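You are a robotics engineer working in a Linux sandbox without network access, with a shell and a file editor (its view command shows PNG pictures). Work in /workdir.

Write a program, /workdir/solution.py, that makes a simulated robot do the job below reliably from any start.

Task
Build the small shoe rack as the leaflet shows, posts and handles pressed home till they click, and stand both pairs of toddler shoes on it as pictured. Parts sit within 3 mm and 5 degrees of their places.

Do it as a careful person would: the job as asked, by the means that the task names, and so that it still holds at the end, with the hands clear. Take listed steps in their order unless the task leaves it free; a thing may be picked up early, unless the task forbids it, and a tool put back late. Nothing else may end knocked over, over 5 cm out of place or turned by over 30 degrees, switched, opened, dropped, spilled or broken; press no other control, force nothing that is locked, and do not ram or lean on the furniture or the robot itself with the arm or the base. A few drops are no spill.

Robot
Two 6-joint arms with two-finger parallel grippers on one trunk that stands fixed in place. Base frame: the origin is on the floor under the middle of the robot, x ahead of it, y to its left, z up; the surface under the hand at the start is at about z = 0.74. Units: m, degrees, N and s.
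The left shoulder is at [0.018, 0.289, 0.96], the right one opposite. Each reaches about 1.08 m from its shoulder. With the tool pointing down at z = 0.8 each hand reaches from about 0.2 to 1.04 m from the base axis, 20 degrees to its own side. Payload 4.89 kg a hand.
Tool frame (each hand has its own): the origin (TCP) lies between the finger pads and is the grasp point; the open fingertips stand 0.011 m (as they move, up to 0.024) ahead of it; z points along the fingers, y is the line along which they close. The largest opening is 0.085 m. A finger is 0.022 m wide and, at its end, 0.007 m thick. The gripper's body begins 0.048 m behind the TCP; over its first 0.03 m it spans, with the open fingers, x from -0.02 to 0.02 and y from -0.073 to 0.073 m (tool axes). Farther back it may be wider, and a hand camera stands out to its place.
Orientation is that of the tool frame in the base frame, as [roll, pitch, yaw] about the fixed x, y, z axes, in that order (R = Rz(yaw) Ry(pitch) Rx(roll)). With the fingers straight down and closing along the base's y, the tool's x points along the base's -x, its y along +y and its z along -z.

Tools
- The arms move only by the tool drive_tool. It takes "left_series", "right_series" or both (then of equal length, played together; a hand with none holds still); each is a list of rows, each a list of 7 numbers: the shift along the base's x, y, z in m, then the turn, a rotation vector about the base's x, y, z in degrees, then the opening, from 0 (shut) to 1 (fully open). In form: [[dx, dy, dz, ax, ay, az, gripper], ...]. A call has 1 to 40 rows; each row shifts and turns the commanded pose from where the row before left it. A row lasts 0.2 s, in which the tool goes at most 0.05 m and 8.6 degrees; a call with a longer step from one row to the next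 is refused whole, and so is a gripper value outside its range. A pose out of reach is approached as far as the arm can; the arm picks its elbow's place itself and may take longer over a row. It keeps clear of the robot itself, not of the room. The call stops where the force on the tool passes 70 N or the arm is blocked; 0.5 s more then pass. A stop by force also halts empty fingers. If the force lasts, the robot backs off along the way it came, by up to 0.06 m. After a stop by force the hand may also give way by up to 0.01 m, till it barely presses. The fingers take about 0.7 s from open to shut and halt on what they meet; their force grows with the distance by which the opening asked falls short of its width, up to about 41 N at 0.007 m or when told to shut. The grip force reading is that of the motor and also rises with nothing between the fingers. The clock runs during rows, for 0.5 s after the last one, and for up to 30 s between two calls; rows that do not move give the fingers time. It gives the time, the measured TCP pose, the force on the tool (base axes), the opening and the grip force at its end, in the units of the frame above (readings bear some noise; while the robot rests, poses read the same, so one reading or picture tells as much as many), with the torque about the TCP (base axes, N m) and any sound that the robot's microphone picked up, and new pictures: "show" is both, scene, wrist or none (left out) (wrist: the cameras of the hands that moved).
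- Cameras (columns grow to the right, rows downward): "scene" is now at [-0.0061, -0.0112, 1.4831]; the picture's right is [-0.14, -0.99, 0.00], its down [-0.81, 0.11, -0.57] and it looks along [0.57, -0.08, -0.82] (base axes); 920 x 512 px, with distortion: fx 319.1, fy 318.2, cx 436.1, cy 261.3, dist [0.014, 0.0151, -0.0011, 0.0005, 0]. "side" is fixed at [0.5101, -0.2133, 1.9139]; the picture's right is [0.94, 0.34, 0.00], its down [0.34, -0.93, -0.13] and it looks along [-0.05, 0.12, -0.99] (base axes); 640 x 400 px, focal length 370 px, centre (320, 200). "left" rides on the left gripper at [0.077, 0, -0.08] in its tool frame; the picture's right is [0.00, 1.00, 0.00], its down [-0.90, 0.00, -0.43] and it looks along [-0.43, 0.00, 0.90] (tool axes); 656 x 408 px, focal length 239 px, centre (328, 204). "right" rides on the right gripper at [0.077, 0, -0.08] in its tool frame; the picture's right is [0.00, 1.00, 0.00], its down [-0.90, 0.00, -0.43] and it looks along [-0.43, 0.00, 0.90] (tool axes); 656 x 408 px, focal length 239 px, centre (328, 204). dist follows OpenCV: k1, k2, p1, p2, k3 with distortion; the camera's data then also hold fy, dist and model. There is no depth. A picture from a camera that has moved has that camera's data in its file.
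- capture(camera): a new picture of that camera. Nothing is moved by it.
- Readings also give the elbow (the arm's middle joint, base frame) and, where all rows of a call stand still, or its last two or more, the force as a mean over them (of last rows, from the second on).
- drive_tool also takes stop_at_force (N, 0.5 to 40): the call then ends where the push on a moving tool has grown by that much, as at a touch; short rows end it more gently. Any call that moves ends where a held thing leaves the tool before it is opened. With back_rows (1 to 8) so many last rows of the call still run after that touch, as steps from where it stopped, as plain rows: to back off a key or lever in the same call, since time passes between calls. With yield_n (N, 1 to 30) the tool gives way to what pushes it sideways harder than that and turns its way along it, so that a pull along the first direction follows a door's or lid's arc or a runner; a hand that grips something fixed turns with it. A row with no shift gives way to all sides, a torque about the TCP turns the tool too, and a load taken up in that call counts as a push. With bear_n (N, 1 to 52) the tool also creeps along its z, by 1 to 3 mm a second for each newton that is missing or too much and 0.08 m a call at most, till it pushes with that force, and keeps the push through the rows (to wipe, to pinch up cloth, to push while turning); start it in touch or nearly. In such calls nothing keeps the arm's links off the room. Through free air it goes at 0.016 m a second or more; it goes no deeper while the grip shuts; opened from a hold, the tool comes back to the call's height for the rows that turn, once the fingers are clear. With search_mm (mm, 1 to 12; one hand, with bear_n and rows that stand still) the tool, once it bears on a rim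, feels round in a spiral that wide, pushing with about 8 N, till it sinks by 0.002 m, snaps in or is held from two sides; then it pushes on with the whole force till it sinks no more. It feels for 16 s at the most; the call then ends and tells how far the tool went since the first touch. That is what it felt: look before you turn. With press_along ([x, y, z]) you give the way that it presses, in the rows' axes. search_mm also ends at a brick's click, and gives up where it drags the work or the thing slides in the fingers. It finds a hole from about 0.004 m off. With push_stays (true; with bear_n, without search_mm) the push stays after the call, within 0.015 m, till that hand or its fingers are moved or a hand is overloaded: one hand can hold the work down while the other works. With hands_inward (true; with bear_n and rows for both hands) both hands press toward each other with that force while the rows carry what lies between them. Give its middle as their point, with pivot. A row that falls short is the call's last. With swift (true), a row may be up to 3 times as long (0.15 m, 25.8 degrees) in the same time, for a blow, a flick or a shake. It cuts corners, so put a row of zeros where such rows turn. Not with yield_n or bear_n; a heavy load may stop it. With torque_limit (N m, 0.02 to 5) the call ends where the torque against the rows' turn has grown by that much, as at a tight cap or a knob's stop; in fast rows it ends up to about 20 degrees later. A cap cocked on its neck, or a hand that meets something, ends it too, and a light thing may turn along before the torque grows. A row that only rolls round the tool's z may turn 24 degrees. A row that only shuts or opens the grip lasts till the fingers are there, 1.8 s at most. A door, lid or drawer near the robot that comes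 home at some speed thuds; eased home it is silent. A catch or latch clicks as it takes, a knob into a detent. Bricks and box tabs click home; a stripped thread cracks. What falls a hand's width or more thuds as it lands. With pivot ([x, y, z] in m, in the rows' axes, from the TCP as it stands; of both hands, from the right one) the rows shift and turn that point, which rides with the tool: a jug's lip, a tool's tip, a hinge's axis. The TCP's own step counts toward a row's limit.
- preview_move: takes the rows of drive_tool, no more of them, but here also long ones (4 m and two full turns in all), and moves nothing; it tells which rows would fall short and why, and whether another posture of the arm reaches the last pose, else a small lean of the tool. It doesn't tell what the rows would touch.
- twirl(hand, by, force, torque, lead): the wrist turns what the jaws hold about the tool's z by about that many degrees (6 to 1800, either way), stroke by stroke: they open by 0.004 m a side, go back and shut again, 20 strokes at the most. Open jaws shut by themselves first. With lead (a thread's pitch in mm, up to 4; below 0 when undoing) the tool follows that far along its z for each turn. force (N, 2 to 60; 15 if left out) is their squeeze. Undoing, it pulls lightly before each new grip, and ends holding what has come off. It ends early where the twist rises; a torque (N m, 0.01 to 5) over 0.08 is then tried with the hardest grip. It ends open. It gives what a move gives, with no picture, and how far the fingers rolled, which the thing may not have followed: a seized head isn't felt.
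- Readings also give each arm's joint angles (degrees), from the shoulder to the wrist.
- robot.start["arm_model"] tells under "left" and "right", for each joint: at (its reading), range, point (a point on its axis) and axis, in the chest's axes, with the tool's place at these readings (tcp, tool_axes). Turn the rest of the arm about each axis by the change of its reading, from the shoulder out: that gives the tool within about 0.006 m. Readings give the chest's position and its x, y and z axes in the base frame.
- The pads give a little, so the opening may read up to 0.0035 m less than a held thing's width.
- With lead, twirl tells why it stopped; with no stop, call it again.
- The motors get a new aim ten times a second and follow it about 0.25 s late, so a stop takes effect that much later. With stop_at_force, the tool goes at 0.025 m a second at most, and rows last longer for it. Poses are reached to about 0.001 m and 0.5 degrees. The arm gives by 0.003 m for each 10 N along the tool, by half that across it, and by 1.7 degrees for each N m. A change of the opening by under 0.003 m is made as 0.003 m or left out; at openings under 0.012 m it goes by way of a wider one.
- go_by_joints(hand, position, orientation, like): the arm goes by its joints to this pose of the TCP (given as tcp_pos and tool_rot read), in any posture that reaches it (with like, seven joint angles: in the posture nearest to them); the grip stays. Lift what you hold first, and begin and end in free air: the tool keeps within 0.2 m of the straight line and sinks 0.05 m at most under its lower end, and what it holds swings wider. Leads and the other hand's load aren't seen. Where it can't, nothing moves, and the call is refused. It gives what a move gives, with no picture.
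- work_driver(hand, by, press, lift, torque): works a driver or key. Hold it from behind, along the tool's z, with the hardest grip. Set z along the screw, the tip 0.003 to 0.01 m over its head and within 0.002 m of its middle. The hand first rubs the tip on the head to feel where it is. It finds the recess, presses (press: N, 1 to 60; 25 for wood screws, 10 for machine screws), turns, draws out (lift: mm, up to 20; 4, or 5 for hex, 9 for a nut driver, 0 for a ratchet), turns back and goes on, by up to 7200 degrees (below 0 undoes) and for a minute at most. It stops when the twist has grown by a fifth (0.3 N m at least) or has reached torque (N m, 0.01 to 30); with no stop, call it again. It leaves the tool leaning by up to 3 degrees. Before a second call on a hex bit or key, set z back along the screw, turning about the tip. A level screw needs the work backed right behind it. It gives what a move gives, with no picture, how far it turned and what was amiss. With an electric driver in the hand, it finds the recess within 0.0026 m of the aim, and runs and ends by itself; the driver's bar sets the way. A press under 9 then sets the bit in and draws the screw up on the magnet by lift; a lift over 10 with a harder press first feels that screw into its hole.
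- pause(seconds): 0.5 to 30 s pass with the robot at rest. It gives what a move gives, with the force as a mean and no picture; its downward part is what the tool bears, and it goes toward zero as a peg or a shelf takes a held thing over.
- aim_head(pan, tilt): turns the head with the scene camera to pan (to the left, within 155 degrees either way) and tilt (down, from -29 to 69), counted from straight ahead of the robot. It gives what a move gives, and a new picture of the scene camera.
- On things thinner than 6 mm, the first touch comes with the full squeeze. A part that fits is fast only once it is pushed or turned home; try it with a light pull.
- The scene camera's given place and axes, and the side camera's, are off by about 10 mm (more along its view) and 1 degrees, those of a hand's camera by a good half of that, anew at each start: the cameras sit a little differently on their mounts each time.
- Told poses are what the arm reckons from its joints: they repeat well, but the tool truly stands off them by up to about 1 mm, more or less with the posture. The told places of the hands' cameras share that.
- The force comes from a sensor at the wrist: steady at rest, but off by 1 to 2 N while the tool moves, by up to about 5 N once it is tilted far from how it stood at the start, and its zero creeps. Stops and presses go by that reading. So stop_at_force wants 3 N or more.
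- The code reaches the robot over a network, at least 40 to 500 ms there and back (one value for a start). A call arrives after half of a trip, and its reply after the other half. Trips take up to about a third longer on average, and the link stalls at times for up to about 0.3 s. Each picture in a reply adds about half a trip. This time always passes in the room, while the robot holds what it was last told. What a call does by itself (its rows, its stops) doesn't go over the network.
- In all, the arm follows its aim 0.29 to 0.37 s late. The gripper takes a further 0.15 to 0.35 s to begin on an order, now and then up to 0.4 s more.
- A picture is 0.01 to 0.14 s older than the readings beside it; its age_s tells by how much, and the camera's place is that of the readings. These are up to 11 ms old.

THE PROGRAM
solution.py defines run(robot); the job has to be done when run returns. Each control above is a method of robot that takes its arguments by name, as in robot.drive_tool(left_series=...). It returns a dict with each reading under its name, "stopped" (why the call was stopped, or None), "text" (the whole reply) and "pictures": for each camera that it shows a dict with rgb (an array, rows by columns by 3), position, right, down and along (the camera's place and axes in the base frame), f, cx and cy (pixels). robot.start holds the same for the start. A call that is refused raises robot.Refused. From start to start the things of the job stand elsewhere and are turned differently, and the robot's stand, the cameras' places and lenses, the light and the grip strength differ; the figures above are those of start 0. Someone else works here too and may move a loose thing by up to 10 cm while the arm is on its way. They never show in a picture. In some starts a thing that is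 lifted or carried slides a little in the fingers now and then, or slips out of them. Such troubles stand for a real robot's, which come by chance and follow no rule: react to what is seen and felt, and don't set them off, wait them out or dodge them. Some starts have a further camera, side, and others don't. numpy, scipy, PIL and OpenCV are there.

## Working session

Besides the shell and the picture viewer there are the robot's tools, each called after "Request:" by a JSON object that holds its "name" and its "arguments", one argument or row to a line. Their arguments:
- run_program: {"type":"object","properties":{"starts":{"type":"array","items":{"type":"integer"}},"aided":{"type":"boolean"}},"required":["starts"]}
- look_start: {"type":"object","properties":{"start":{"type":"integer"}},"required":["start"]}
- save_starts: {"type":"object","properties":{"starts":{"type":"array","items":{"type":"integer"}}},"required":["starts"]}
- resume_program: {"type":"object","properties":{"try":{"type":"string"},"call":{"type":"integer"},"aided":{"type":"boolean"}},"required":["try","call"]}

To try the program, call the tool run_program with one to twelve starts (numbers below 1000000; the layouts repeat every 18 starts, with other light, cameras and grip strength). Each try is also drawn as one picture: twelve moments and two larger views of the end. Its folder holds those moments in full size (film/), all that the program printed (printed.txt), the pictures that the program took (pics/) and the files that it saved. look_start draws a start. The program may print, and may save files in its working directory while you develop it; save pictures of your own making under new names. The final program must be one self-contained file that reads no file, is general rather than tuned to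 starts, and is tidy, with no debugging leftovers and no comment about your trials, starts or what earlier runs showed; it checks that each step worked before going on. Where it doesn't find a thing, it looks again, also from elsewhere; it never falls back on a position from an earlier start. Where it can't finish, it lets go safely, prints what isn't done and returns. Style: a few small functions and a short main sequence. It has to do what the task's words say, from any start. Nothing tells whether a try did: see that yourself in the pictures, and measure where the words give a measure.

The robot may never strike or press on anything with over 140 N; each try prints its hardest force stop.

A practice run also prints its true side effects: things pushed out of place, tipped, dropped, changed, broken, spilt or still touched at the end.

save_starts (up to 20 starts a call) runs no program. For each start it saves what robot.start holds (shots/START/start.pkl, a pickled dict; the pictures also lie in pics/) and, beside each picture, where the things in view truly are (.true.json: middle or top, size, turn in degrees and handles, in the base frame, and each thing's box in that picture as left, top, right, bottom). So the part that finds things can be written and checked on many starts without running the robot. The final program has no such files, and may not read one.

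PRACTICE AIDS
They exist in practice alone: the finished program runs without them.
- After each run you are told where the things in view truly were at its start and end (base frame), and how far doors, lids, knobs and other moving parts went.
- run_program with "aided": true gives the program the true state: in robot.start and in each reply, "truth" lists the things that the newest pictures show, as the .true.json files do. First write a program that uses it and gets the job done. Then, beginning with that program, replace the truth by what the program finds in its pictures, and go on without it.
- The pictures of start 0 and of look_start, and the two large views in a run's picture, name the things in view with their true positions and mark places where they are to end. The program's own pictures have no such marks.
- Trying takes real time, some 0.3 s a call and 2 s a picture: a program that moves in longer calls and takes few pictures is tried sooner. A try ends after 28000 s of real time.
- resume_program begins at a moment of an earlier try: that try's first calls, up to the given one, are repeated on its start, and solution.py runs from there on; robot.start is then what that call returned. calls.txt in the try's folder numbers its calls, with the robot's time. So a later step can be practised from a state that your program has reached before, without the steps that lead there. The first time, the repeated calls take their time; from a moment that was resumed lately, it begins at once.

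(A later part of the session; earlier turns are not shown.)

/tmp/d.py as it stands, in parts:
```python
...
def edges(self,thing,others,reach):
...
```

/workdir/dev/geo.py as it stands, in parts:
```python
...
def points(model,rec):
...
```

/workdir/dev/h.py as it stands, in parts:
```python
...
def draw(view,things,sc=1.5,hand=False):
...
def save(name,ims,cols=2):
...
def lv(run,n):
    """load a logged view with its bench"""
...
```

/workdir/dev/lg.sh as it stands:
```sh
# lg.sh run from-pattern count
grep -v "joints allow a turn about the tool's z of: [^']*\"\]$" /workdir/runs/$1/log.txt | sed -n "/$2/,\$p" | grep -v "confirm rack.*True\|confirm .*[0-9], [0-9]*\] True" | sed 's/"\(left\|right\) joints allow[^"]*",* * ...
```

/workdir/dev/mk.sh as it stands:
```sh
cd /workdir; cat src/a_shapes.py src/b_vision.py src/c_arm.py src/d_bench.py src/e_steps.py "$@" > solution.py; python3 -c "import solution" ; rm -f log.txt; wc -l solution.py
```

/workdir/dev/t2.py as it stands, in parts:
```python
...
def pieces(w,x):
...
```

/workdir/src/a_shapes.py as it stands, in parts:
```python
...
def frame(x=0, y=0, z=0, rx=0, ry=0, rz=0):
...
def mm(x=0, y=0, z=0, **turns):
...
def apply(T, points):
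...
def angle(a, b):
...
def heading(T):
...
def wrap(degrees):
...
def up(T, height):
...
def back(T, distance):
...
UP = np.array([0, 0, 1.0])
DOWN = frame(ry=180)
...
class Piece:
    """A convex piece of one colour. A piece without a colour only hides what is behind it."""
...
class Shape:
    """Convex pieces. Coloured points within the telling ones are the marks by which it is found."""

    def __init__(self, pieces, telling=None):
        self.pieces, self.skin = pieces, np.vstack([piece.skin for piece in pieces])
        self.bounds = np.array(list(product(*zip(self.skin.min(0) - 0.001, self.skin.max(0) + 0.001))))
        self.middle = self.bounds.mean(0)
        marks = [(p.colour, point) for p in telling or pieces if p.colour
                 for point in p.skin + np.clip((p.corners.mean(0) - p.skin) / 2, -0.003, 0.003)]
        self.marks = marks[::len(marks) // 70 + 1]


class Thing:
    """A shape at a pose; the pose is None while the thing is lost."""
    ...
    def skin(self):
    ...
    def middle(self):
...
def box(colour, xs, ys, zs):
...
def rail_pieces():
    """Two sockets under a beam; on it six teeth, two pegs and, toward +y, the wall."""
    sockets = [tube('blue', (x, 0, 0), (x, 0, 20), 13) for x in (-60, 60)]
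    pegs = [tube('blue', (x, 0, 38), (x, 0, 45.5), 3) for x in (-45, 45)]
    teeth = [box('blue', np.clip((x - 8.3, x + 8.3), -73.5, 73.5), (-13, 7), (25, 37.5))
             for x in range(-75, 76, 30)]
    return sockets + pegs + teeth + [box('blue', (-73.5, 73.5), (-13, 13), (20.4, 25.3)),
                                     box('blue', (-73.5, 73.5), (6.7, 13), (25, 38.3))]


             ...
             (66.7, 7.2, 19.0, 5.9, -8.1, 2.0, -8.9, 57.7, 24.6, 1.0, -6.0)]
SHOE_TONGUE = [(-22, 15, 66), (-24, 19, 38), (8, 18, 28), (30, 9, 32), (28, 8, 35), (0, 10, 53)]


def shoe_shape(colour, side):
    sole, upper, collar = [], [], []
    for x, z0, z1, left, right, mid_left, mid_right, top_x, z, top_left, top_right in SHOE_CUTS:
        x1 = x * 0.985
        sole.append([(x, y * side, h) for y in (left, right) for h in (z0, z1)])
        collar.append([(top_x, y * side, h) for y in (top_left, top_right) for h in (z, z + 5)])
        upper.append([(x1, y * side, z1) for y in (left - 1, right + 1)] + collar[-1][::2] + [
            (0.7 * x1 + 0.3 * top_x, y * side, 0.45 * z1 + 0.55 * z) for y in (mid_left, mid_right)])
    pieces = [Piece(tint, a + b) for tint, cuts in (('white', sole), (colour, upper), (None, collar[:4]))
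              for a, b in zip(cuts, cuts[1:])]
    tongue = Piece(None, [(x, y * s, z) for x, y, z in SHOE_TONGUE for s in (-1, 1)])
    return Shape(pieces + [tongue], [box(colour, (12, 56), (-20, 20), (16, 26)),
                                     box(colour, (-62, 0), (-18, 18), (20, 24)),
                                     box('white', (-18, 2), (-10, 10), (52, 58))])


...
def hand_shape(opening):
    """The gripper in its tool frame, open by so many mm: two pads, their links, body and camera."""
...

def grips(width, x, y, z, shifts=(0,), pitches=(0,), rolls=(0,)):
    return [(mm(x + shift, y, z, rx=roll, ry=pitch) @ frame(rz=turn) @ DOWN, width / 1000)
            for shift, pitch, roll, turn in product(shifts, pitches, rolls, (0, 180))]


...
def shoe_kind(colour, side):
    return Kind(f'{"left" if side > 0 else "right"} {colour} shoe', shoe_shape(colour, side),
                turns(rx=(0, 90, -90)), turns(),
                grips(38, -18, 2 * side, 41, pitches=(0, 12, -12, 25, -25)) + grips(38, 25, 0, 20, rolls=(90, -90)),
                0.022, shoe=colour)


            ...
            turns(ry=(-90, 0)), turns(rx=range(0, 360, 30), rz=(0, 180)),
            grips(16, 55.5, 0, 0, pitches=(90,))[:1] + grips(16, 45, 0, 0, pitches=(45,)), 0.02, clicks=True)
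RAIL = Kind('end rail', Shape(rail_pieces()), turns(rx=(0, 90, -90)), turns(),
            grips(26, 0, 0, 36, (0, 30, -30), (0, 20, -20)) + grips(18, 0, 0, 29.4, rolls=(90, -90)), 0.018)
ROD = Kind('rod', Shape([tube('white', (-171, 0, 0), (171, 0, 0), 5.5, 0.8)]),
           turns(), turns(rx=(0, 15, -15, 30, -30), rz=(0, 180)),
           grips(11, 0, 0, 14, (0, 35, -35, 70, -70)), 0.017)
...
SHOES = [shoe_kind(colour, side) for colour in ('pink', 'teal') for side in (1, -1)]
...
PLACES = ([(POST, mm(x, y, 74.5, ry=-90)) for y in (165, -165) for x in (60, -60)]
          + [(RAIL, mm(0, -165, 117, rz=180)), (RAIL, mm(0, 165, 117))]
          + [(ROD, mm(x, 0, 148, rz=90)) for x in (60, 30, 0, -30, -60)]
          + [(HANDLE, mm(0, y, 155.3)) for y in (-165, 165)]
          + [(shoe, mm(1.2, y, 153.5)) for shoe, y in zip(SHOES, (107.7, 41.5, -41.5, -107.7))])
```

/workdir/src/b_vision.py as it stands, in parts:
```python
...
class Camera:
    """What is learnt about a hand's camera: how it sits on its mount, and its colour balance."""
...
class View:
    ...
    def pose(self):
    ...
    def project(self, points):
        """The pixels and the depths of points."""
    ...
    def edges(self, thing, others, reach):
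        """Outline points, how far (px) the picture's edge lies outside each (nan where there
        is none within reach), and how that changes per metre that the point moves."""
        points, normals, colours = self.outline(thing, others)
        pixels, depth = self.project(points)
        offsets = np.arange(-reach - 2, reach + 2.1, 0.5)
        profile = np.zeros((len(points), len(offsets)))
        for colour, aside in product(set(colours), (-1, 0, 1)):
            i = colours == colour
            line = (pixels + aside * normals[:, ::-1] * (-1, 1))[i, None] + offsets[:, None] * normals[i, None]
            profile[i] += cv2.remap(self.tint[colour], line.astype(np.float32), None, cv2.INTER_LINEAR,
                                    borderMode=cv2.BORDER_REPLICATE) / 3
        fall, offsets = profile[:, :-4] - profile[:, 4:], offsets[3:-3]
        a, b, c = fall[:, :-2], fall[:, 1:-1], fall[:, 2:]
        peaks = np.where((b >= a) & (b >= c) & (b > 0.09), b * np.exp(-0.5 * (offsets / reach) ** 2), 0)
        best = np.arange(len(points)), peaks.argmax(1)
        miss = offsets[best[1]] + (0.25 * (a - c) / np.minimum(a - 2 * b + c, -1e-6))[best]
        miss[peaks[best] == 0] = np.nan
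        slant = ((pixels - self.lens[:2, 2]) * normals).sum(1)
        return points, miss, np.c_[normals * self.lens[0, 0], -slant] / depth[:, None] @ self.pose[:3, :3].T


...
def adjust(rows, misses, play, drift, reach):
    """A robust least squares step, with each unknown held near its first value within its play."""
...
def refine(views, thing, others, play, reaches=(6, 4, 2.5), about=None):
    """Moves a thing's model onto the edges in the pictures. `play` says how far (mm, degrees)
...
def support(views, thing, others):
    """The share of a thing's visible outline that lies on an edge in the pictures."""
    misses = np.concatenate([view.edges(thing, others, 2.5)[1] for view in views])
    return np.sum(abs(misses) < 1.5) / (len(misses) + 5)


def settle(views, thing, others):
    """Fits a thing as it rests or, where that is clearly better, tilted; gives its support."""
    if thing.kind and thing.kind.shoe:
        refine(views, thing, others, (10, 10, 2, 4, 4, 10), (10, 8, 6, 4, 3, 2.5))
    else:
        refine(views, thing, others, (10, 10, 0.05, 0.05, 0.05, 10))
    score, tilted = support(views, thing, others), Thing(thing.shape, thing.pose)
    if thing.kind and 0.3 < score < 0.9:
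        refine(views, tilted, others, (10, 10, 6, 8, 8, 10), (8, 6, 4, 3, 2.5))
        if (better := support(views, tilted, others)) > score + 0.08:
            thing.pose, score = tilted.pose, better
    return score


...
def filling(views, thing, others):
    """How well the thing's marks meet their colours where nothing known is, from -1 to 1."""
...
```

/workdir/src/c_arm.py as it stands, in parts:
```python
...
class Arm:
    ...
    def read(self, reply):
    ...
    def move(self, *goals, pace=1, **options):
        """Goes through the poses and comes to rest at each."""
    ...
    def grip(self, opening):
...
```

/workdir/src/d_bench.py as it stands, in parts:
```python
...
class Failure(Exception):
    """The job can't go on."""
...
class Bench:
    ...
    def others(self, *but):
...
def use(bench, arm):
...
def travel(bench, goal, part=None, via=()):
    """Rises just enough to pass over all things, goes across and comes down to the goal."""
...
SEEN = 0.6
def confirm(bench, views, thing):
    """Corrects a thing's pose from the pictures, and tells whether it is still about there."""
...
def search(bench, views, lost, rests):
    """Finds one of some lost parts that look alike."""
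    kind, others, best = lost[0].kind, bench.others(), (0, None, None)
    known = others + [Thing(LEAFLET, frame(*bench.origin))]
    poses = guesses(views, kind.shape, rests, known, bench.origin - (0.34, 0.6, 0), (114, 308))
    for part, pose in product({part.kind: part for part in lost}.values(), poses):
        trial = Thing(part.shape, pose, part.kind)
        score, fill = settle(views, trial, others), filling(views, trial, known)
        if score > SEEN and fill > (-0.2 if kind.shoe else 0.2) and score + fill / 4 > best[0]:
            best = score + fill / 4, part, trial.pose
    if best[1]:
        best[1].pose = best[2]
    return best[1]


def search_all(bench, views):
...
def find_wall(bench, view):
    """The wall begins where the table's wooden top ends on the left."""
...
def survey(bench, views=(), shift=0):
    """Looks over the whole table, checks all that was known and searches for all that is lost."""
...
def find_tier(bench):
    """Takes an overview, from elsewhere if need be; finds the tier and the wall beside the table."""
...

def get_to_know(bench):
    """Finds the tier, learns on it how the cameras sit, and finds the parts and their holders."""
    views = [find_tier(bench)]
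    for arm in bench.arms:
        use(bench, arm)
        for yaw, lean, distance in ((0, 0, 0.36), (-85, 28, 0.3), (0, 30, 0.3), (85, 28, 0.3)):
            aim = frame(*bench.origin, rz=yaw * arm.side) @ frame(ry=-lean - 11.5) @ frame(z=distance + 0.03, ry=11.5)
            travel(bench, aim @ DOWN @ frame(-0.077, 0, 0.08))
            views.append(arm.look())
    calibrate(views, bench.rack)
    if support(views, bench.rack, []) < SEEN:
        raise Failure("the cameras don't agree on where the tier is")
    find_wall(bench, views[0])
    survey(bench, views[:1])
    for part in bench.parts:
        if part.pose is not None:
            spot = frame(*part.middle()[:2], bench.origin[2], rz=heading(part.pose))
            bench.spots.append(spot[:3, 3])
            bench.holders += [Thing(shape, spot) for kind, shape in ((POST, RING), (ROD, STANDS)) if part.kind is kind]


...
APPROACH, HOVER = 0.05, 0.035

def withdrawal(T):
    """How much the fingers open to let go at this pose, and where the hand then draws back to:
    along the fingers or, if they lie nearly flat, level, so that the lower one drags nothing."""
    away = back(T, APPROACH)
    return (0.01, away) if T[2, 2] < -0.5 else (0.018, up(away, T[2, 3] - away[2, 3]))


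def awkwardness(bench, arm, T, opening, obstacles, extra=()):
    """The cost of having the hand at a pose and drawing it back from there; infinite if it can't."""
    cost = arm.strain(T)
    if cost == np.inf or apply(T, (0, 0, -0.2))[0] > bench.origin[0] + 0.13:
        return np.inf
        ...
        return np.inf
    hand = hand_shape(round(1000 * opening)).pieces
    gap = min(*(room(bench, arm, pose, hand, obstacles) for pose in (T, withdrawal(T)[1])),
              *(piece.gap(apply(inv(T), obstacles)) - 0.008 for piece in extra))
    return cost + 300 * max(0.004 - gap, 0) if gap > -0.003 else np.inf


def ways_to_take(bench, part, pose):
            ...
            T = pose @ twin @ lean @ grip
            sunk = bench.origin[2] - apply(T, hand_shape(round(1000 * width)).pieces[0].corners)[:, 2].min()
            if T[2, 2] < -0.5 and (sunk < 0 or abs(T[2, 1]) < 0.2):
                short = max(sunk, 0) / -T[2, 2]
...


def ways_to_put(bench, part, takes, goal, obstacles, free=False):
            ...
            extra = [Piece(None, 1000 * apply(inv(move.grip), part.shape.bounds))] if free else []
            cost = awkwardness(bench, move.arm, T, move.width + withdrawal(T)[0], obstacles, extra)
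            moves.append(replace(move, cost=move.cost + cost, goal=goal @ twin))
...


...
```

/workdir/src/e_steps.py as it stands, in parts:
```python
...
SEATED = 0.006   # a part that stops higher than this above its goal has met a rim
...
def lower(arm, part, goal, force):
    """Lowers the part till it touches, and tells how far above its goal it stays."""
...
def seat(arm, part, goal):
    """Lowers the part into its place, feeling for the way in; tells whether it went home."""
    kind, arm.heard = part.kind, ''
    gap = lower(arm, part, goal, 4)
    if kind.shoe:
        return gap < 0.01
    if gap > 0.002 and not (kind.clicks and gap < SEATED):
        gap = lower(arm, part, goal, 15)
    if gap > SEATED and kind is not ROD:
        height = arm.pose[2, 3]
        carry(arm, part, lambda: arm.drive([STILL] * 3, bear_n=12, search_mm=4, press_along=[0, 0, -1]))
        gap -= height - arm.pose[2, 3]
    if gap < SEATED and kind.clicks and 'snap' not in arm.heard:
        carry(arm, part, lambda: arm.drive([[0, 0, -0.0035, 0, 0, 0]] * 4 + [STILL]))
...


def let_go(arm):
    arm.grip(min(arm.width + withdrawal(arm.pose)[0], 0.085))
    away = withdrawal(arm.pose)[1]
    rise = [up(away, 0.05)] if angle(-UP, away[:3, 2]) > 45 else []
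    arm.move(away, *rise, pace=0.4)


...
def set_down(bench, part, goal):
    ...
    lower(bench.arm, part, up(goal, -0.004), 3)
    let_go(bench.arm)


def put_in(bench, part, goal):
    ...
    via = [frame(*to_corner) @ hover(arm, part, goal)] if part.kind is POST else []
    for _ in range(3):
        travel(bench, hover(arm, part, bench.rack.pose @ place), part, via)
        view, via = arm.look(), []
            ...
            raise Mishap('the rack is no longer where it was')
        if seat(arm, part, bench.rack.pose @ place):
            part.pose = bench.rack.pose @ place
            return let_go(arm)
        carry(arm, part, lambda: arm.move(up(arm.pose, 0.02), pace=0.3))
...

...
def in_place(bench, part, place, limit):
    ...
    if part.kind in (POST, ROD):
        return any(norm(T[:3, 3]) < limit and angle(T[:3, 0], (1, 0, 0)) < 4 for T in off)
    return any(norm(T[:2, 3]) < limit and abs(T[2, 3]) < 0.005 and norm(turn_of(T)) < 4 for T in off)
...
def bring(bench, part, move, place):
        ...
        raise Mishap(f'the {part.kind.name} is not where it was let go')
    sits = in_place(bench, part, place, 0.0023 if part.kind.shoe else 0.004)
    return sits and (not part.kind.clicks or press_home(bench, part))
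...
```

```bash
cd /workdir && cp -r src src_012 && python3 - <<'E'
import re
def sub(f,a,b):
    s=open(f).read(); assert s.count(a)==1,(f,a,s.count(a)); open(f,'w').write(s.replace(a,b))
A,B,C,D,F=[f'src/{x}.py' for x in('a_shapes','b_vision','c_arm','d_bench','e_steps')]
sub(A,'''    """Two sockets under a beam; on it six teeth, two pegs and, toward +y, the wall."""''','''    """Two sockets and a rib under a beam; on it six teeth, two pegs and, toward +y, the wall."""''')
sub(A,'''    return sockets + pegs + teeth + [box('blue', (-73.5, 73.5), (-13, 13), (20.4, 25.3)),
''','''    return sockets + pegs + teeth + [box('blue', (-46, 46), (-1.5, 1.5), (8, 21)),
                                     box('blue', (-73.5, 73.5), (-13, 13), (20.4, 25.3)),
''')
sub(A,'''def grips(width, x, y, z, shifts=(0,), pitches=(0,), rolls=(0,)):
    return [(mm(x + shift, y, z, rx=roll, ry=pitch) @ frame(rz=turn) @ DOWN, width / 1000)''','''def grips(width, x, y, z, shifts=(0,), pitches=(0,), rolls=(0,), short=0):
    return [(mm(x + shift, y, z, rx=roll, ry=pitch) @ mm(z=short, rz=turn) @ DOWN, width / 1000)''')
sub(A,'''                grips(38, -18, 2 * side, 41, pitches=(0, 12, -12, 25, -25)) + grips(38, 25, 0, 20, rolls=(90, -90)),
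                0.022, shoe=colour)''','''                grips(38, -18, 2 * side, 41, pitches=(0, 12, -12, 25, -25))
                + grips(38, 25, 0, 20, rolls=(90, -90), short=12), 0.022, shoe=colour)''')
sub(A,'''            grips(16, 55.5, 0, 0, pitches=(90,))[:1] + grips(16, 45, 0, 0, pitches=(45,)), 0.02, clicks=True)''',
'''            grips(16, 55.5, 0, 0, pitches=(90,))[:1] + grips(16, 45, 0, 0, pitches=(45, 30, 60))
            + grips(16, 0, 0, 0, (0, 25, 50)), 0.02, clicks=True)''')
sub(A,'''            grips(26, 0, 0, 36, (0, 30, -30), (0, 20, -20)) + grips(18, 0, 0, 29.4, rolls=(90, -90)), 0.018)''',
'''            grips(26, 0, 0, 36, (0, 30, -30), (0, 20, -20))
            + grips(30, 0, 0, 23, (15, -15), rolls=(90, -90), short=16), 0.018)''')
sub(B,'''        return points, miss, np.c_[normals * self.lens[0, 0], -slant] / depth[:, None] @ self.pose[:3, :3].T
''','''        pulls = np.c_[normals * self.lens[0, 0], -slant] / depth[:, None] @ self.pose[:3, :3].T
        lit = pulls[:, 2] > -0.5 * norm(pulls, axis=1)
        return points[lit], miss[lit], pulls[lit]
''')
sub(B,'''        is none within reach), and how that changes per metre that the point moves."""''','''        is none within reach), and how that changes per metre that the point moves.
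        Undersides are left out, for they fade into their shadows."""''')
sub(B,'''    """The share of a thing's visible outline that lies on an edge in the pictures."""
    misses = np.concatenate([view.edges(thing, others, 2.5)[1] for view in views])
    return np.sum(abs(misses) < 1.5) / (len(misses) + 5)
''','''    """The share of a thing's outline that lies on an edge; each picture may be a little off as a whole."""
    left = []
    for view in views:
        _, misses, pulls = view.edges(thing, others, 3)
        rows = pulls @ view.pose[:3, :2] / 1000
        left += list(misses - rows @ adjust(rows, misses, (1, 1), 0, 4))
    return np.sum(np.abs(left) < 1.5) / (len(left) + 5)


def clash(thing, others):
    """How deep a thing reaches into the others."""
    return -min([0] + [piece.gap(skin) for other in others for skin in [apply(inv(other.pose), thing.skin())]
                       for piece in other.shape.pieces])
''')
sub(B,'''        if (better := support(views, tilted, others)) > score + 0.08:
''','''        better = support(views, tilted, others)
        if better > score + 0.08 and clash(tilted, others) < clash(thing, others) + 0.002:
''')
sub(D,'''def withdrawal(T):
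    """How much the fingers open to let go at this pose, and where the hand then draws back to:
    along the fingers or, if they lie nearly flat, level, so that the lower one drags nothing."""
    away = back(T, APPROACH)
    return (0.01, away) if T[2, 2] < -0.5 else (0.018, up(away, T[2, 3] - away[2, 3]))
''','''def is_flat(T):
    return T[2, 2] > -0.5


def fingers_height(bench, T, opening):
    """How far the fingertips stay above the table."""
    pads = hand_shape(round(1000 * opening)).pieces[:2]
    return min(apply(T, pad.corners)[:, 2].min() for pad in pads) - bench.origin[2]


def release(bench, T, width):
    """The opening at which a part is let go. Flat fingers give it room to swing upright."""
    return min(width + (np.clip(2 * fingers_height(bench, T, width), 0.006, 0.018) if is_flat(T) else 0.01), 0.085)


def withdrawn(T):
    """Where the hand draws back to: along the fingers or, so that flat ones drag nothing, level."""
    away = back(T, APPROACH)
    return up(away, T[2, 3] - away[2, 3]) if is_flat(T) else away
''')
sub(D,"(T, withdrawal(T)[1])","(T, withdrawn(T))")
sub(D,'''            sunk = bench.origin[2] - apply(T, hand_shape(round(1000 * width)).pieces[0].corners)[:, 2].min()
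            if T[2, 2] < -0.5 and (sunk < 0 or abs(T[2, 1]) < 0.2):''','''            if not is_flat(T) and ((sunk := -fingers_height(bench, T, width)) < 0 or abs(T[2, 1]) < 0.2):''')
sub(D,"move.width + withdrawal(T)[0], obstacles","release(bench, T, move.width), obstacles")
sub(D,'''def get_to_know(bench):
    """Finds the tier, learns on it how the cameras sit, and finds the parts and their holders."""
    views = [find_tier(bench)]
    for arm in bench.arms:
        use(bench, arm)
''','''def learn_cameras(bench):
    """Looks at the tier from all sides with both hands; gives the overview if all pictures agree."""
    for arm in bench.arms:
        arm.camera = Camera()
    views = [find_tier(bench)]
    for arm in bench.arms:
        use(bench, arm)
''')
sub(D,'''    if support(views, bench.rack, []) < SEEN:
        raise Failure("the cameras don't agree on where the tier is")
    find_wall(bench, views[0])
    survey(bench, views[:1])
''','''    return views[0] if min(support([view], bench.rack, []) for view in views) > SEEN else None


def get_to_know(bench):
    """Finds the tier, learns on it how the cameras sit, and finds the parts and their holders."""
    overview = learn_cameras(bench) or learn_cameras(bench)
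    if not overview:
        raise Failure("the cameras don't agree on where the tier is")
    find_wall(bench, overview)
    survey(bench, [overview])
''')
sub(F,'''    kind, arm.heard = part.kind, ''
    gap = lower(arm, part, goal, 4)
    if kind.shoe:
        return gap < 0.01
    if gap > 0.002 and not (kind.clicks and gap < SEATED):
        gap = lower(arm, part, goal, 15)
    if gap > SEATED and kind is not ROD:
''','''    kind, arm.heard = part.kind, ''
    gap = lower(arm, part, goal, 4)
    if kind.shoe:
        return gap < 0.01
    if kind is ROD:
        return gap < 0.002 or lower(arm, part, goal, 10) < 0.0035
    for force in (15, 20):
        if gap > (SEATED if kind.clicks else 0.002):
            gap = lower(arm, part, goal, force)
    if gap > SEATED:
''')
sub(F,'''def let_go(arm):
    arm.grip(min(arm.width + withdrawal(arm.pose)[0], 0.085))
    away = withdrawal(arm.pose)[1]
''','''def let_go(bench):
    arm = bench.arm
    arm.grip(release(bench, arm.pose, arm.width))
    away = withdrawn(arm.pose)
''')
s=open(F).read(); s=s.replace('let_go(bench.arm)','let_go(bench)').replace('return let_go(arm)','return let_go(bench)'); open(F,'w').write(s)
sub(F,'''    for _ in range(3):
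        travel(bench, hover''','''    for shift in (0, 1.2, -1.2):
        travel(bench, hover''')
sub(F,"if seat(arm, part, bench.rack.pose @ place):","if seat(arm, part, bench.rack.pose @ place @ mm(x=shift)):")
sub(F,'''        return any(norm(T[:3, 3]) < limit and angle(T[:3, 0], (1, 0, 0)) < 4 for T in off)''','''        ends = part.shape.bounds[[0, -1]] * (1, 0, 0)
        return any(norm(apply(T, ends) - ends, axis=1).max() < limit for T in off)''')
sub(F,"0.0023 if part.kind.shoe else 0.004)","0.0023 if part.kind.shoe else 0.003 if part.kind is ROD else 0.004)")
E
cat > /tmp/e.py <<'E'
import re
exec(open('/workdir/dev/h.py').read())
for f in sorted(glob.glob('runs/012*/log.txt')):
    run=f.split('/')[1]; L=open(f).read().splitlines(); out=[]
    for i,l in enumerate(L):
        if 'in_place' in l and 'confirm rod' in L[i-1]:
            n=int(re.search(r'rod \[(\d+)',L[i-1])[1]); v,b=lv(run,n)
            place=[pl for k,pl in PLACES if k is ROD][sum(k=='rod' for k,_ in v.d['built'])]
            p=min((p for p in b.parts if p.pose is not None),key=lambda p:norm((p.pose-b.rack.pose@place)[:3,3]))
            x=min((x for x in v.truth if 'rod' in x['name']),key=lambda x:norm(x['centre']-p.middle()))
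            ok=confirm(b,[v],b.rack) and confirm(b,[v],p)
            ends=p.shape.bounds[[0,-1]]*(1,0,0)
            d=min(norm(apply(inv(b.rack.pose@place@t)@p.pose,ends)-ends,axis=1).max() for t in ROD.twins)
            out.append(f"{'ok' if x['centre'][2]<.9 else 'UP'}:{d*1000:.1f}{'' if ok else '?'}")
    print(run[4:],*out)
E
python3 /tmp/e.py
```

```text
start0 ok:1.1 ok:0.8 ok:1.8 ok:0.5 ok:1.9 ok:1.2
start1 ok:0.6 UP:10.9 ok:1.5 ok:2.2 ok:0.6 ok:0.7 ok:0.8 ok:1.9
start12 ok:1.2 UP:8.8 ok:1.3 ok:1.2 UP:21.0 UP:7.1 ok:2.3 ok:9.4
start13 ok:2.0 ok:2.0 ok:1.2 ok:0.9 ok:1.9
start15 ok:0.9 ok:1.9 ok:1.7 ok:1.3 ok:1.1
start16 ok:1.9 ok:1.5 ok:2.0 ok:1.0 ok:1.9 ok:2.0 ok:1.6
start2
start3
start4 ok:1.5 ok:1.1 ok:1.3 ok:1.2 ok:0.9 ok:0.6 ok:1.6 ok:0.9
start5 ok:2.4 ok:1.0 UP:7.5
start7 ok:1.4 ok:14.4 ok:12.5 ok:12.2 ok:23.1 ok:10.2
start8 ok:1.3 UP:8.1 ok:1.1 UP:6.0 ok:1.0 ok:0.7 ok:0.8 ok:1.1
```

```bash
cd /workdir && sed -i 's/0.0023 if part.kind.shoe else 0.003 if part.kind is ROD else 0.004)/0.0023 if part.kind.shoe else 0.004)/' src/e_steps.py && sh dev/lg.sh 012_start7 "left hand): the held" 42 125 | grep -v "confirm.*True\|picked"; cat > /tmp/f.py <<'E'
exec(open('/workdir/dev/h.py').read())
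R=[f'012_start{s}' for s in (0,1,2,3,4,5,7,8,12,13,15,16)]
_f=filling; last={}
for run in R[int(sys.argv[1])::2]:
    t0=time.time(); cams={}
    vs=[lv(run,n)[0] for n in (1,10,11,12,13,14,15)]; b=lv(run,15)[1]
    for v in vs[1:]: cams[v.d['hand']]=v.camera
    vs[0].camera=cams['left']
    confirm(b,vs,b.rack); search_all(b,vs); out={}
    for p in b.parts:
        k=p.kind.name.split()[-1]
        out.setdefault(k,[]).append((0,0) if p.pose is None else (support(vs,p,b.others(p)),filling(vs,p,b.others(p))))
    print(run[4:],' '.join(f'{k} {np.min(a,0).round(2)}' for k,a in out.items()),round(time.time()-t0),flush=True)
E
export OMP_NUM_THREADS=1; python3 /tmp/f.py 0 > /tmp/o0 & python3 /tmp/f.py 1 > /tmp/o1; wait; cat /tmp/o0 /tmp/o1
```

```text
[142 t371] ! ['stopped in row 4 (left hand): the held thing left the tool; the commanded pose is now the measured one']
[157 t400] search rod 1 ('rod', ([ -86.9, -251.7, 12.9]), -179, 0)
[157 t400] MOVE rod right 1.0 [ -86.9 -251.7 12.9] l0y1 l0y-87 
[165 t422] inhand 54 [ 0. -0.1 0.1] [0. 0.1 0. ] 0.94 err [ 0. -0.2 2.3] 0.1 tilt 0/91
[166 t426] lower 4 gap 0.3 [-0.2, -0.4, 0.8]
[166 t426] seat True [-0.2, -0.4, 0.8]
[170 t434] in_place True [-0.7 -0.7 0.4] [-0. 0. 0.1]
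[170 t434] MOVE rod right 0.5 [ -86.8 -294.7 13. ] l0y0 l0y-87 
[178 t454] inhand 58 [ 0. -0.6 0. ] [ 0. 0. -0.] 0.93 err [0.1 0.6 1.7] 0.4 tilt 0/0
[179 t458] lower 4 gap -0.1 [-0.4, -0.7, 0.3]
[179 t458] seat True [-0.4, -0.7, 0.3]
[183 t466] in_place False [ 0.3 -4. -5.8] [-3.3 2.2 -1.2]
[183 t466] MOVE rod right 3.1 [ 27. -4.2 142.1] l4y-88 l0y-87 
[203 t508] MOVE rod left 3.5 [ 28. -4.7 142.1] l4y-88 l0y-87 
[212 t532] inhand 70 [ 0.5 -0.5 -3.4] [ 0. 1.3 -0.1] 0.97 err [-0.5 0.5 -0.9] 0.3 tilt 1/4
[213 t536] lower 4 gap -2.1 [-0.1, 0.5, 1.0]
[213 t536] seat True [-0.1, 0.5, 1.0]
[217 t544] in_place False [-1.4 -6. -5.5] [-2.2 -1.5 -0.9]
[217 t544] MOVE rod left 3.3 [ 27.8 -5.4 140.9] l13y-87 l0y-87 
[225 t563] inhand 74 [-0. 0.5 -0.4] [-0. -0.1 0.1] 0.97 err [ 0.2 -2. 1.2] -0.7 tilt 0/12
[226 t567] lower 4 gap -0.5 [0.3, 1.1, 1.3]
[226 t567] seat True [0.3, 1.1, 1.3]
[230 t575] in_place False [ 1.5 -5.5 -5.3] [-1.6 -0.4 -0.3]
[230 t575] MOVE rod left 3.2 [ 27.2 -2.5 141.2] l13y-87 l0y-87 
start0 post [0.84 0.7 ] rail [0.97 0.83] rod [0.98 0.86] handle [0.97 0.81] shoe [0.77 0.11] 24
start2 post [0.8 0.8] rail [0.98 0.84] rod [0.99 0.85] handle [0.95 0.8 ] shoe [0.74 0.16] 26
start4 post [0.84 0.71] rail [0.97 0.86] rod [0.99 0.87] handle [0.98 0.77] shoe [0.77 0.31] 24
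start7 post [0.83 0.65] rail [0.97 0.86] rod [0.99 0.86] handle [0.96 0.79] shoe [0.76 0.06] 25
start12 post [0.83 0.72] rail [0.97 0.84] rod [0.99 0.87] handle [0.99 0.78] shoe [0.73 0.2 ] 23
start15 post [0.79 0.76] rail [0.94 0.86] rod [0.98 0.87] handle [0.97 0.78] shoe [0.77 0.14] 24
start1 post [0.84 0.8 ] rail [0.96 0.86] rod [0.99 0.87] handle [0.98 0.79] shoe [0.77 0.16] 24
start3 post [0.65 0.75] rail [0.9  0.85] rod [0.98 0.76] handle [0.96 0.76] shoe [0.71 0.16] 23
start5 post [0.74 0.8 ] rail [0.96 0.87] rod [0.99 0.87] handle [0.98 0.8 ] shoe [ 0.75 -0.02] 25
start8 post [0.85 0.81] rail [0.96 0.86] rod [0.98 0.86] handle [0.96 0.77] shoe [0.78 0.15] 24
start13 post [0.81 0.73] rail [0.98 0.85] rod [0.98 0.84] handle [0.97 0.78] shoe [0.74 0.25] 26
start16 post [0.81 0.76] rail [0.95 0.86] rod [0.99 0.88] handle [0.99 0.78] shoe [0.75 0.05] 24
```

```bash
cd /workdir && cat > /tmp/a.py <<'E'
exec(open('/workdir/dev/h.py').read())
v,b=lv('012_start7',59)
place=[pl for k,pl in PLACES if k is ROD][sum(k=='rod' for k,_ in v.d['built'])]
p=min((p for p in b.parts if p.pose is not None),key=lambda p:norm((p.pose-b.rack.pose@place)[:3,3]))
print(confirm(b,[v],b.rack),[ (x['centre'],x['yaw']) for x in v.truth if 'rod' in x['name'] and x['centre'][2]>.8],p.middle()*1000)
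t=Thing(p.shape,p.pose,p.kind); refine([v],t,b.others(p),(10,10,.05,.05,.05,10)); print(support([v],t,b.others(p)),clash(t,b.others(p)),t.middle()*1000)
confirm(b,[v],p); print(support([v],p,b.others(p)),clash(p,b.others(p)),p.middle()*1000,angle(p.pose[:3,0],UP))
im=draw(v,[t,b.rack],3); u=(v.project(p.skin())[0]*3); (a,c),(d,e)=u.min(0).astype(int)-80,u.max(0).astype(int)+80
save('/workdir/v/a.png',[im[c:e,a:d]],1)
E
python3 /tmp/a.py
```

```text
True [([0.596, -0.055, 0.898], -86.0), ([0.566, -0.058, 0.898], -87.0)] [566.04 -57.07 899.87]
0.6666666666666666 0.00036801678350320555 [567.07 -58.7  899.87]
0.9261744966442953 0.0022110123658200254 [570.05 -57.13 894.08] 92.15341456711771
```

View /workdir/v/a.png

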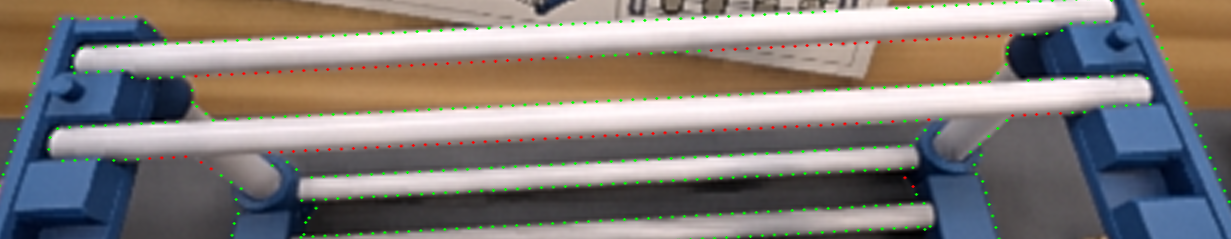

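```bash
cd /workdir && python3 - <<'E'
def sub(f,a,b):
    s=open(f).read(); assert s.count(a)==1,(f,a,s.count(a)); open(f,'w').write(s.replace(a,b))
B='src/b_vision.py'
sub(B,"lit = pulls[:, 2] > -0.5 * norm(pulls, axis=1)","lit = pulls[:, 2] > CUT[0] * norm(pulls, axis=1)")
sub(B,"clash(thing, others) + 0.002","clash(thing, others) + 0.001")
sub('src/d_bench.py',"if score > SEEN and fill > (-0.2 if kind.shoe else 0.2) and score + fill / 4 > best[0]:","if fill > (-0.2 if kind.shoe else 0.2) and score + fill / 4 > best[0]:")
sub('src/d_bench.py',"bench.others(), (0, None, None)","bench.others(), (SEEN + 0.06, None, None)")
E
cat > /tmp/g.py <<'E'
import re
exec(open('/workdir/dev/h.py').read())
CUT=[-2]; res={}
for s in (0,13,15,16):
    run=f'012_start{s}'
    for l in open(f'runs/{run}/log.txt'):
        m=re.search(r'confirm (\w+ \w+) shoe \[(\d+)\]',l)
        if not m: continue
        v,b=lv(run,int(m[2])); p=[p for p in b.parts+b.shoes if p.kind.name.startswith(m[1])][0]
        x=[x for x in v.truth if m[1] in x['name']]
        if not x or p.pose is None: continue
        x=x[0]; P=p.pose
        for cut in (-2,-.5,-.15):
            CUT[0]=cut; t=Thing(p.shape,P,p.kind); sc=settle([v],t,b.others(p)); e=(t.middle()-x['centre'])*1000
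            res.setdefault((cut,'rack' if x['centre'][2]>.9 else 'mat'),[]).append([*(frame(rz=-heading(t.pose))[:3,:3]@e),wrap(2*(heading(t.pose)-x['yaw']))/2*(1 if 'left' in m[1] else -1),sc])
for k,a in sorted(res.items()): print(k,len(a),np.mean(a,0),np.std(a,0),np.min(a,0)[4].round(2))
E
python3 /tmp/g.py
```

```text
(-2, 'mat') 32 [-0.82  0.23  2.89 -0.07  0.81] [0.88 1.15 1.66 0.58 0.07] 0.65
(-2, 'rack') 39 [-0.65 -0.49  2.93 -0.02  0.72] [0.56 0.91 0.87 0.56 0.07] 0.57
(-0.5, 'mat') 32 [-0.82  0.23  2.89 -0.07  0.81] [0.88 1.15 1.66 0.58 0.07] 0.65
(-0.5, 'rack') 39 [-0.65 -0.49  2.93 -0.02  0.72] [0.56 0.91 0.87 0.56 0.07] 0.57
(-0.15, 'mat') 32 [-0.95  0.22  2.83 -0.05  0.8 ] [0.92 1.12 1.69 0.57 0.07] 0.65
(-0.15, 'rack') 39 [-0.65 -0.49  2.93 -0.02  0.72] [0.56 0.91 0.87 0.56 0.07] 0.57
```

```bash
cd /workdir && sed -i 's/CUT\[0\] \* norm/-0.15 * norm/' src/b_vision.py && python3 /tmp/e.py && grep -h "confirm.*shoe \[[0-9]*\]" runs/012_start{0,13,15,16}/log.txt | awk '{print $9,$8,$7,$4,$5}' | sort | head -5; grep -c MISHAP runs/012_start{0,13,15,16}/log.txt; grep -h MISHAP runs/012_start{0,13,15,16}/log.txt; export OMP_NUM_THREADS=1; python3 /tmp/f.py 0 > /tmp/o0 & python3 /tmp/f.py 1 > /tmp/o1; wait; cat /tmp/o0 /tmp/o1 | sed 's/rail.*shoe/shoe/'
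```

```text
start0 ok:0.8 ok:0.8 ok:1.8 ok:0.6 ok:2.0 ok:1.3
start1 ok:1.1 UP:5.9 ok:1.6 ok:2.1 ok:0.5 ok:0.6 ok:0.6 ok:2.0
start12 ok:1.1 UP:8.6 ok:1.1 ok:1.1 UP:7.3 UP:7.1 ok:2.3 ok:1.2
start13 ok:1.4 ok:1.8 ok:1.1 ok:0.9 ok:2.1
start15 ok:0.7 ok:1.9 ok:1.8 ok:1.5 ok:1.3
start16 ok:1.8 ok:1.6 ok:1.9 ok:1.0 ok:1.9 ok:1.9 ok:1.5
start2
start3
start4 ok:1.5 ok:1.1 ok:1.3 ok:1.2 ok:0.9 ok:0.6 ok:1.6 ok:0.9
start5 ok:2.3 ok:0.9 UP:7.2
start7 ok:1.2 ok:1.7 ok:1.4 ok:1.2 ok:1.8 ok:1.5
start8 ok:1.3 UP:8.2 ok:1.1 UP:6.2 ok:1.0 ok:0.7 ok:0.9 ok:1.3
0.57 False [83] right pink
0.60 False [86] right pink
0.62 True [87] right pink
0.63 True [77] right pink
0.64 True [97] right pink
runs/012_start0/log.txt:0
runs/012_start13/log.txt:0
runs/012_start15/log.txt:0
runs/012_start16/log.txt:0
start0 post [0.88 0.69] shoe [0.72 0.09] 24
start2 post [0.84 0.81] shoe [0.71 0.17] 28
start4 post [0.88 0.71] shoe [0.75 0.31] 26
start7 post [0.88 0.65] shoe [0.7  0.05] 26
start12 post [0.87 0.72] shoe [0.69 0.11] 23
start15 post [0.83 0.76] shoe [0.7  0.09] 24
start1 post [0.87 0.8 ] shoe [0.67 0.17] 24
start3 post [0.7  0.75] shoe [0.67 0.22] 25
start5 post [0.79 0.8 ] shoe [ 0.66 -0.  ] 27
start8 post [0.9  0.81] shoe [0.73 0.18] 25
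start13 post [0.86 0.73] shoe [0.65 0.25] 27
start16 post [0.83 0.76] shoe [0.7  0.05] 24
```

```bash
cd /workdir && grep -H "confirm right pink shoe \[8[36]\]" runs/012_start*/log.txt | cut -c1-110; cat > /tmp/a.py <<'E'
exec(open('/workdir/dev/h.py').read())
ims=[]
for s in (13,15,16):
  for n in (83,86):
    if f'confirm right pink shoe [{n}] False' not in open(f'runs/012_start{s}/log.txt').read(): continue
    v,b=lv(f'012_start{s}',n); p=[p for p in b.parts+b.shoes if p.kind.name.startswith('right pink')][0]
    print(settle([v],p,b.others(p)))
    im=draw(v,[p]+b.others(p),3); u=(v.project(p.middle()[None])[0][0]*3).astype(int)
    ims.append(im[max(u[1]-330,0):u[1]+330,u[0]-300:u[0]+300])
save('/workdir/v/a.png',ims,2)
E
python3 /tmp/a.py
```

```text
runs/012_start13/log.txt:[274 t688]   confirm right pink shoe [83] False 0.57 err [-1.4 -0.8  3.9] 0.2 tilt 0/
runs/012_start13/log.txt:[280 t698]   confirm right pink shoe [86] False 0.60 err [-1.4 -0.8  3.9] 0.2 tilt 0/
0.5737704918032787
0.6
```

View /workdir/v/a.png

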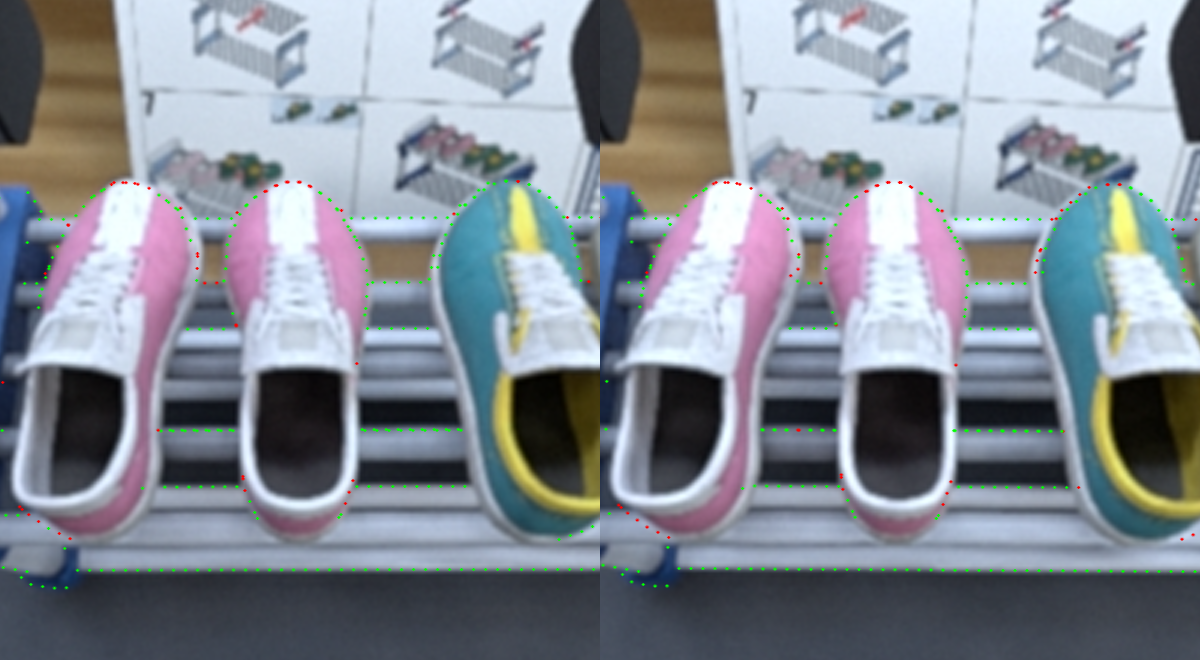

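```bash
cd /workdir && python3 - <<'E'
def sub(f,a,b):
    s=open(f).read(); assert s.count(a)==1,(f,a,s.count(a)); open(f,'w').write(s.replace(a,b))
A,B='src/a_shapes.py','src/b_vision.py'
sub(A,'''    """Convex pieces. Coloured points within the telling ones are the marks by which it is found."""

    def __init__(self, pieces, telling=None):
        self.pieces, self.skin = pieces, np.vstack([piece.skin for piece in pieces])
''','''    """Convex pieces. Coloured points within the telling ones are the marks by which it is found."""

    def __init__(self, pieces, telling=None, soft=False):
        self.pieces, self.soft, self.skin = pieces, soft, np.vstack([piece.skin for piece in pieces])
''')
sub(A,'''SHOE_TONGUE = [(-22, 15, 66), (-24, 19, 38), (8, 18, 28), (30, 9, 32), (28, 8, 35), (0, 10, 53)]
''','''SHOE_TONGUE = [(-22, 15, 66), (-24, 19, 38), (8, 18, 28), (30, 9, 32), (28, 8, 35), (0, 10, 53)]
SHOE_STRIPE = [(30, 7, 20), (30, 7, 37), (62, 7, 31), (67, 7, 21)]
''')
sub(A,'''    tongue = Piece(None, [(x, y * s, z) for x, y, z in SHOE_TONGUE for s in (-1, 1)])
    return Shape(pieces + [tongue], [box(colour, (12, 56), (-20, 20), (16, 26)),
                                     box(colour, (-62, 0), (-18, 18), (20, 24)),
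                                     box('white', (-18, 2), (-10, 10), (52, 58))])
''','''    pieces += [Piece(None, [(x, y * s, z) for x, y, z in trim for s in (-1, 1)])
               for trim in ([SHOE_TONGUE, SHOE_STRIPE] if colour == 'pink' else [SHOE_TONGUE])]
    return Shape(pieces, [box(colour, (12, 56), (-20, 20), (16, 26)), box(colour, (-62, 0), (-18, 18), (20, 24)),
                          box('white', (-18, 2), (-10, 10), (52, 58))], soft=True)
''')
sub(B,"lit = pulls[:, 2] > -0.15 * norm(pulls, axis=1)","lit = pulls[:, 2] > (-0.6 if thing.shape.soft else -0.15) * norm(pulls, axis=1)")
sub(B,"np.sum(np.abs(left) < 1.5)","np.sum(np.abs(left) < (1.9 if thing.shape.soft else 1.5))")
sub(B,"    if thing.kind and thing.kind.shoe:\n","    if thing.shape.soft:\n")
E
sed -i 's/for cut in (-2,-.5,-.15)/for cut in (0,)/' /tmp/g.py; python3 /tmp/g.py;  export OMP_NUM_THREADS=1; python3 /tmp/f.py 0 > /tmp/o0 & python3 /tmp/f.py 1 > /tmp/o1; wait; cat /tmp/o0 /tmp/o1 | sed 's/post.*shoe/shoe/' | tr '\n' ';'
```

```text
(0, 'mat') 32 [-0.75  0.23  2.89 -0.07  0.86] [0.89 1.15 1.66 0.6  0.05] 0.75
(0, 'rack') 39 [-0.6  -0.47  2.93 -0.03  0.77] [0.56 0.91 0.87 0.55 0.05] 0.65
start0 shoe [0.85 0.12] 23;start2 shoe [0.84 0.14] 27;start4 shoe [0.84 0.3 ] 27;start7 shoe [0.84 0.05] 27;start12 shoe [0.8  0.21] 25;start15 shoe [0.85 0.15] 27;start1 shoe [0.88 0.15] 23;start3 shoe [0.65 0.13] 24;start5 shoe [ 0.83 -0.01] 28;start8 shoe [0.87 0.15] 26;start13 shoe [0.82 0.23] 30;start16 shoe [0.81 0.05] 27;
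```

```bash
cd /workdir && cat > /tmp/f2.py <<'E'
exec(open('/workdir/dev/h.py').read())
run='012_start3'; cams={}
vs=[lv(run,n)[0] for n in (1,10,11,12,13,14,15)]; b=lv(run,15)[1]
for v in vs[1:]: cams[v.d['hand']]=v.camera
vs[0].camera=cams['left']
confirm(b,vs,b.rack); search_all(b,vs)
for p in b.parts[-4:]:
    x=[x for x in vs[0].truth if p.kind.name[:-5] in x['name']][0]
    print(p.kind.name,(p.middle()-x['centre'])*1000,heading(p.pose).round(),x['yaw'],angle(p.pose[:3,2],UP).round(),x['tilt'],[round(float(support([v],p,b.others(p))),2) for v in vs])
E
python3 /tmp/f2.py
```

```text
left pink shoe [ 2.07 -1.1   1.57] 4.0 4.0 1.0 0 [0.78, 0.58, 0.42, 0.0, 0.75, 0.82, 0.81]
right pink shoe [ 2.54 -0.59  0.89] 156.0 155.0 1.0 0 [0.87, 0.5, 0.0, 0.0, 0.8, 0.77, 0.67]
left teal shoe [-185.46 -199.16    5.87] -173.0 -20.0 6.0 15 [0.56, 0.56, 0.38, 0.0, 0.68, 0.58, 0.61]
right teal shoe [187.17 196.46  -0.97] -21.0 -174.0 10.0 0 [0.88, 0.5, 0.0, 0.0, 0.81, 0.8, 0.84]
```

```bash
cd /workdir && cat > /tmp/g.py <<'E'
import re
exec(open('/workdir/dev/h.py').read())
def metrics(views,t,others):
    left=[]
    for view in views:
        _, misses, pulls = view.edges(t, others, 3); rows = pulls @ view.pose[:3, :2] / 1000
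        left += list(misses - rows @ adjust(rows, misses, (1, 1), 0, 4))
    a=np.nan_to_num(np.abs(left),nan=9)
    return np.array([(a<1.9).mean(),(a<1).mean(),np.exp(-.5*a*a).mean(),filling(views,t,others)])
def margin(views,b,p):
    o=b.others(p); out=[]
    for k in (p.kind,SHOES[SHOES.index(p.kind)^1]):
        t=Thing(k.shape,p.pose,k); settle(views,t,o); out.append(metrics(views,t,o))
    return out[0]-out[1]
if sys.argv[1]=='0':
  A=[]
  for s in (0,1,2,3,4,5,7,8,12,13,15,16):
    run=f'012_start{s}'; cams={}
    vs=[lv(run,n)[0] for n in (1,10,11,12,13,14,15)]; b=lv(run,16)[1]
    for v in vs[1:]: cams[v.d['hand']]=v.camera
    vs[0].camera=cams['left']; m=[]
    for p in b.parts[-4:]:
        x=min((x for x in vs[0].truth if 'pink' in x['name'] or 'teal' in x['name']),key=lambda x:norm(p.middle()-x['centre']))
        m.append(margin(vs,b,p)*(1 if p.kind.name[:-5] in x['name'] else -1))
    A.append(m)
  A=np.array(A); print('survey single min',A.min((0,1)),'mean',A.mean((0,1)),'pair min',(A[:,::2]+A[:,1::2]).min((0,1)))
  print(A[:,:,2].T)
else:
  A={}
  for s in (0,13,15,16):
    run=f'012_start{s}'
    for l in open(f'runs/{run}/log.txt'):
        m=re.search(r'confirm (\w+ \w+) shoe \[(\d+)\]',l)
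        if not m: continue
        v,b=lv(run,int(m[2])); p=[p for p in b.parts+b.shoes if p.kind.name.startswith(m[1])][0]
        A.setdefault('rack' if p.pose[2,3]>.85 else 'far' if v.d['width']>.08 else 'near',[]).append(margin([v],b,p))
  for k,a in A.items(): print(k,len(a),'min',np.min(a,0),'mean',np.mean(a,0),'sd',np.std(a,0))
E
export OMP_NUM_THREADS=1; python3 /tmp/g.py 0 > /tmp/o0 & python3 /tmp/g.py 1 > /tmp/o1; wait; cat /tmp/o0 /tmp/o1
```

```text
far 16 min [ 0.06  0.1   0.04 -0.03] mean [0.17 0.21 0.18 0.  ] sd [0.05 0.07 0.06 0.02]
near 16 min [ 0.04  0.12  0.1  -0.01] mean [0.21 0.25 0.22 0.02] sd [0.08 0.08 0.06 0.02]
rack 39 min [ 0.05  0.08  0.09 -0.04] mean [0.15 0.2  0.17 0.  ] sd [0.05 0.06 0.06 0.02]Traceback (most recent call last):
  File "/tmp/g.py", line 23, in <module>
    x=min((x for x in vs[0].truth if 'pink' in x['name'] or 'teal' in x['name']),key=lambda x:norm(p.middle()-x['centre']))
  File "/tmp/g.py", line 23, in <lambda>
    x=min((x for x in vs[0].truth if 'pink' in x['name'] or 'teal' in x['name']),key=lambda x:norm(p.middle()-x['centre']))
                                                                                                   ~~~~~~~~^^
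  File "/workdir/src/a_shapes.py", line 112, in middle
    return apply(self.pose, self.shape.middle)
  File "/workdir/src/a_shapes.py", line 42, in apply
    return np.asarray(points) @ T[:3, :3].T + T[:3, 3]
                                ~^^^^^^^^
TypeError: 'NoneType' object is not subscriptable
```

```bash
cd /workdir && sed -i 's/    for p in b.parts\[-4:\]:/    for p in b.parts[-4:]:\n        if p.pose is None: print(s,p.kind.name,"lost"); m.append([np.nan]*4); continue/; s/A.min((0,1))/np.nanmin(A,(0,1))/; s/A.mean((0,1))/np.nanmean(A,(0,1))/; s/(A\[:,::2\]+A\[:,1::2\]).min((0,1))/np.nanmin(A[:,::2]+A[:,1::2],(0,1))/' /tmp/g.py; python3 /tmp/g.py 0
```

```text
3 left teal shoe lost
survey single min [ 0.01  0.04  0.05 -0.09] mean [0.13 0.25 0.2  0.01] pair min [ 0.16  0.26  0.23 -0.07]
[[0.16 0.18 0.16 0.2  0.16 0.14 0.2  0.2  0.15 0.27 0.21 0.16]
 [0.32 0.18 0.26 0.26 0.27 0.24 0.28 0.19 0.19 0.27 0.18 0.31]
 [0.14 0.09 0.19  nan 0.26 0.12 0.13 0.24 0.06 0.19 0.05 0.13]
 [0.25 0.15 0.23 0.08 0.28 0.24 0.24 0.23 0.21 0.21 0.24 0.19]]
```

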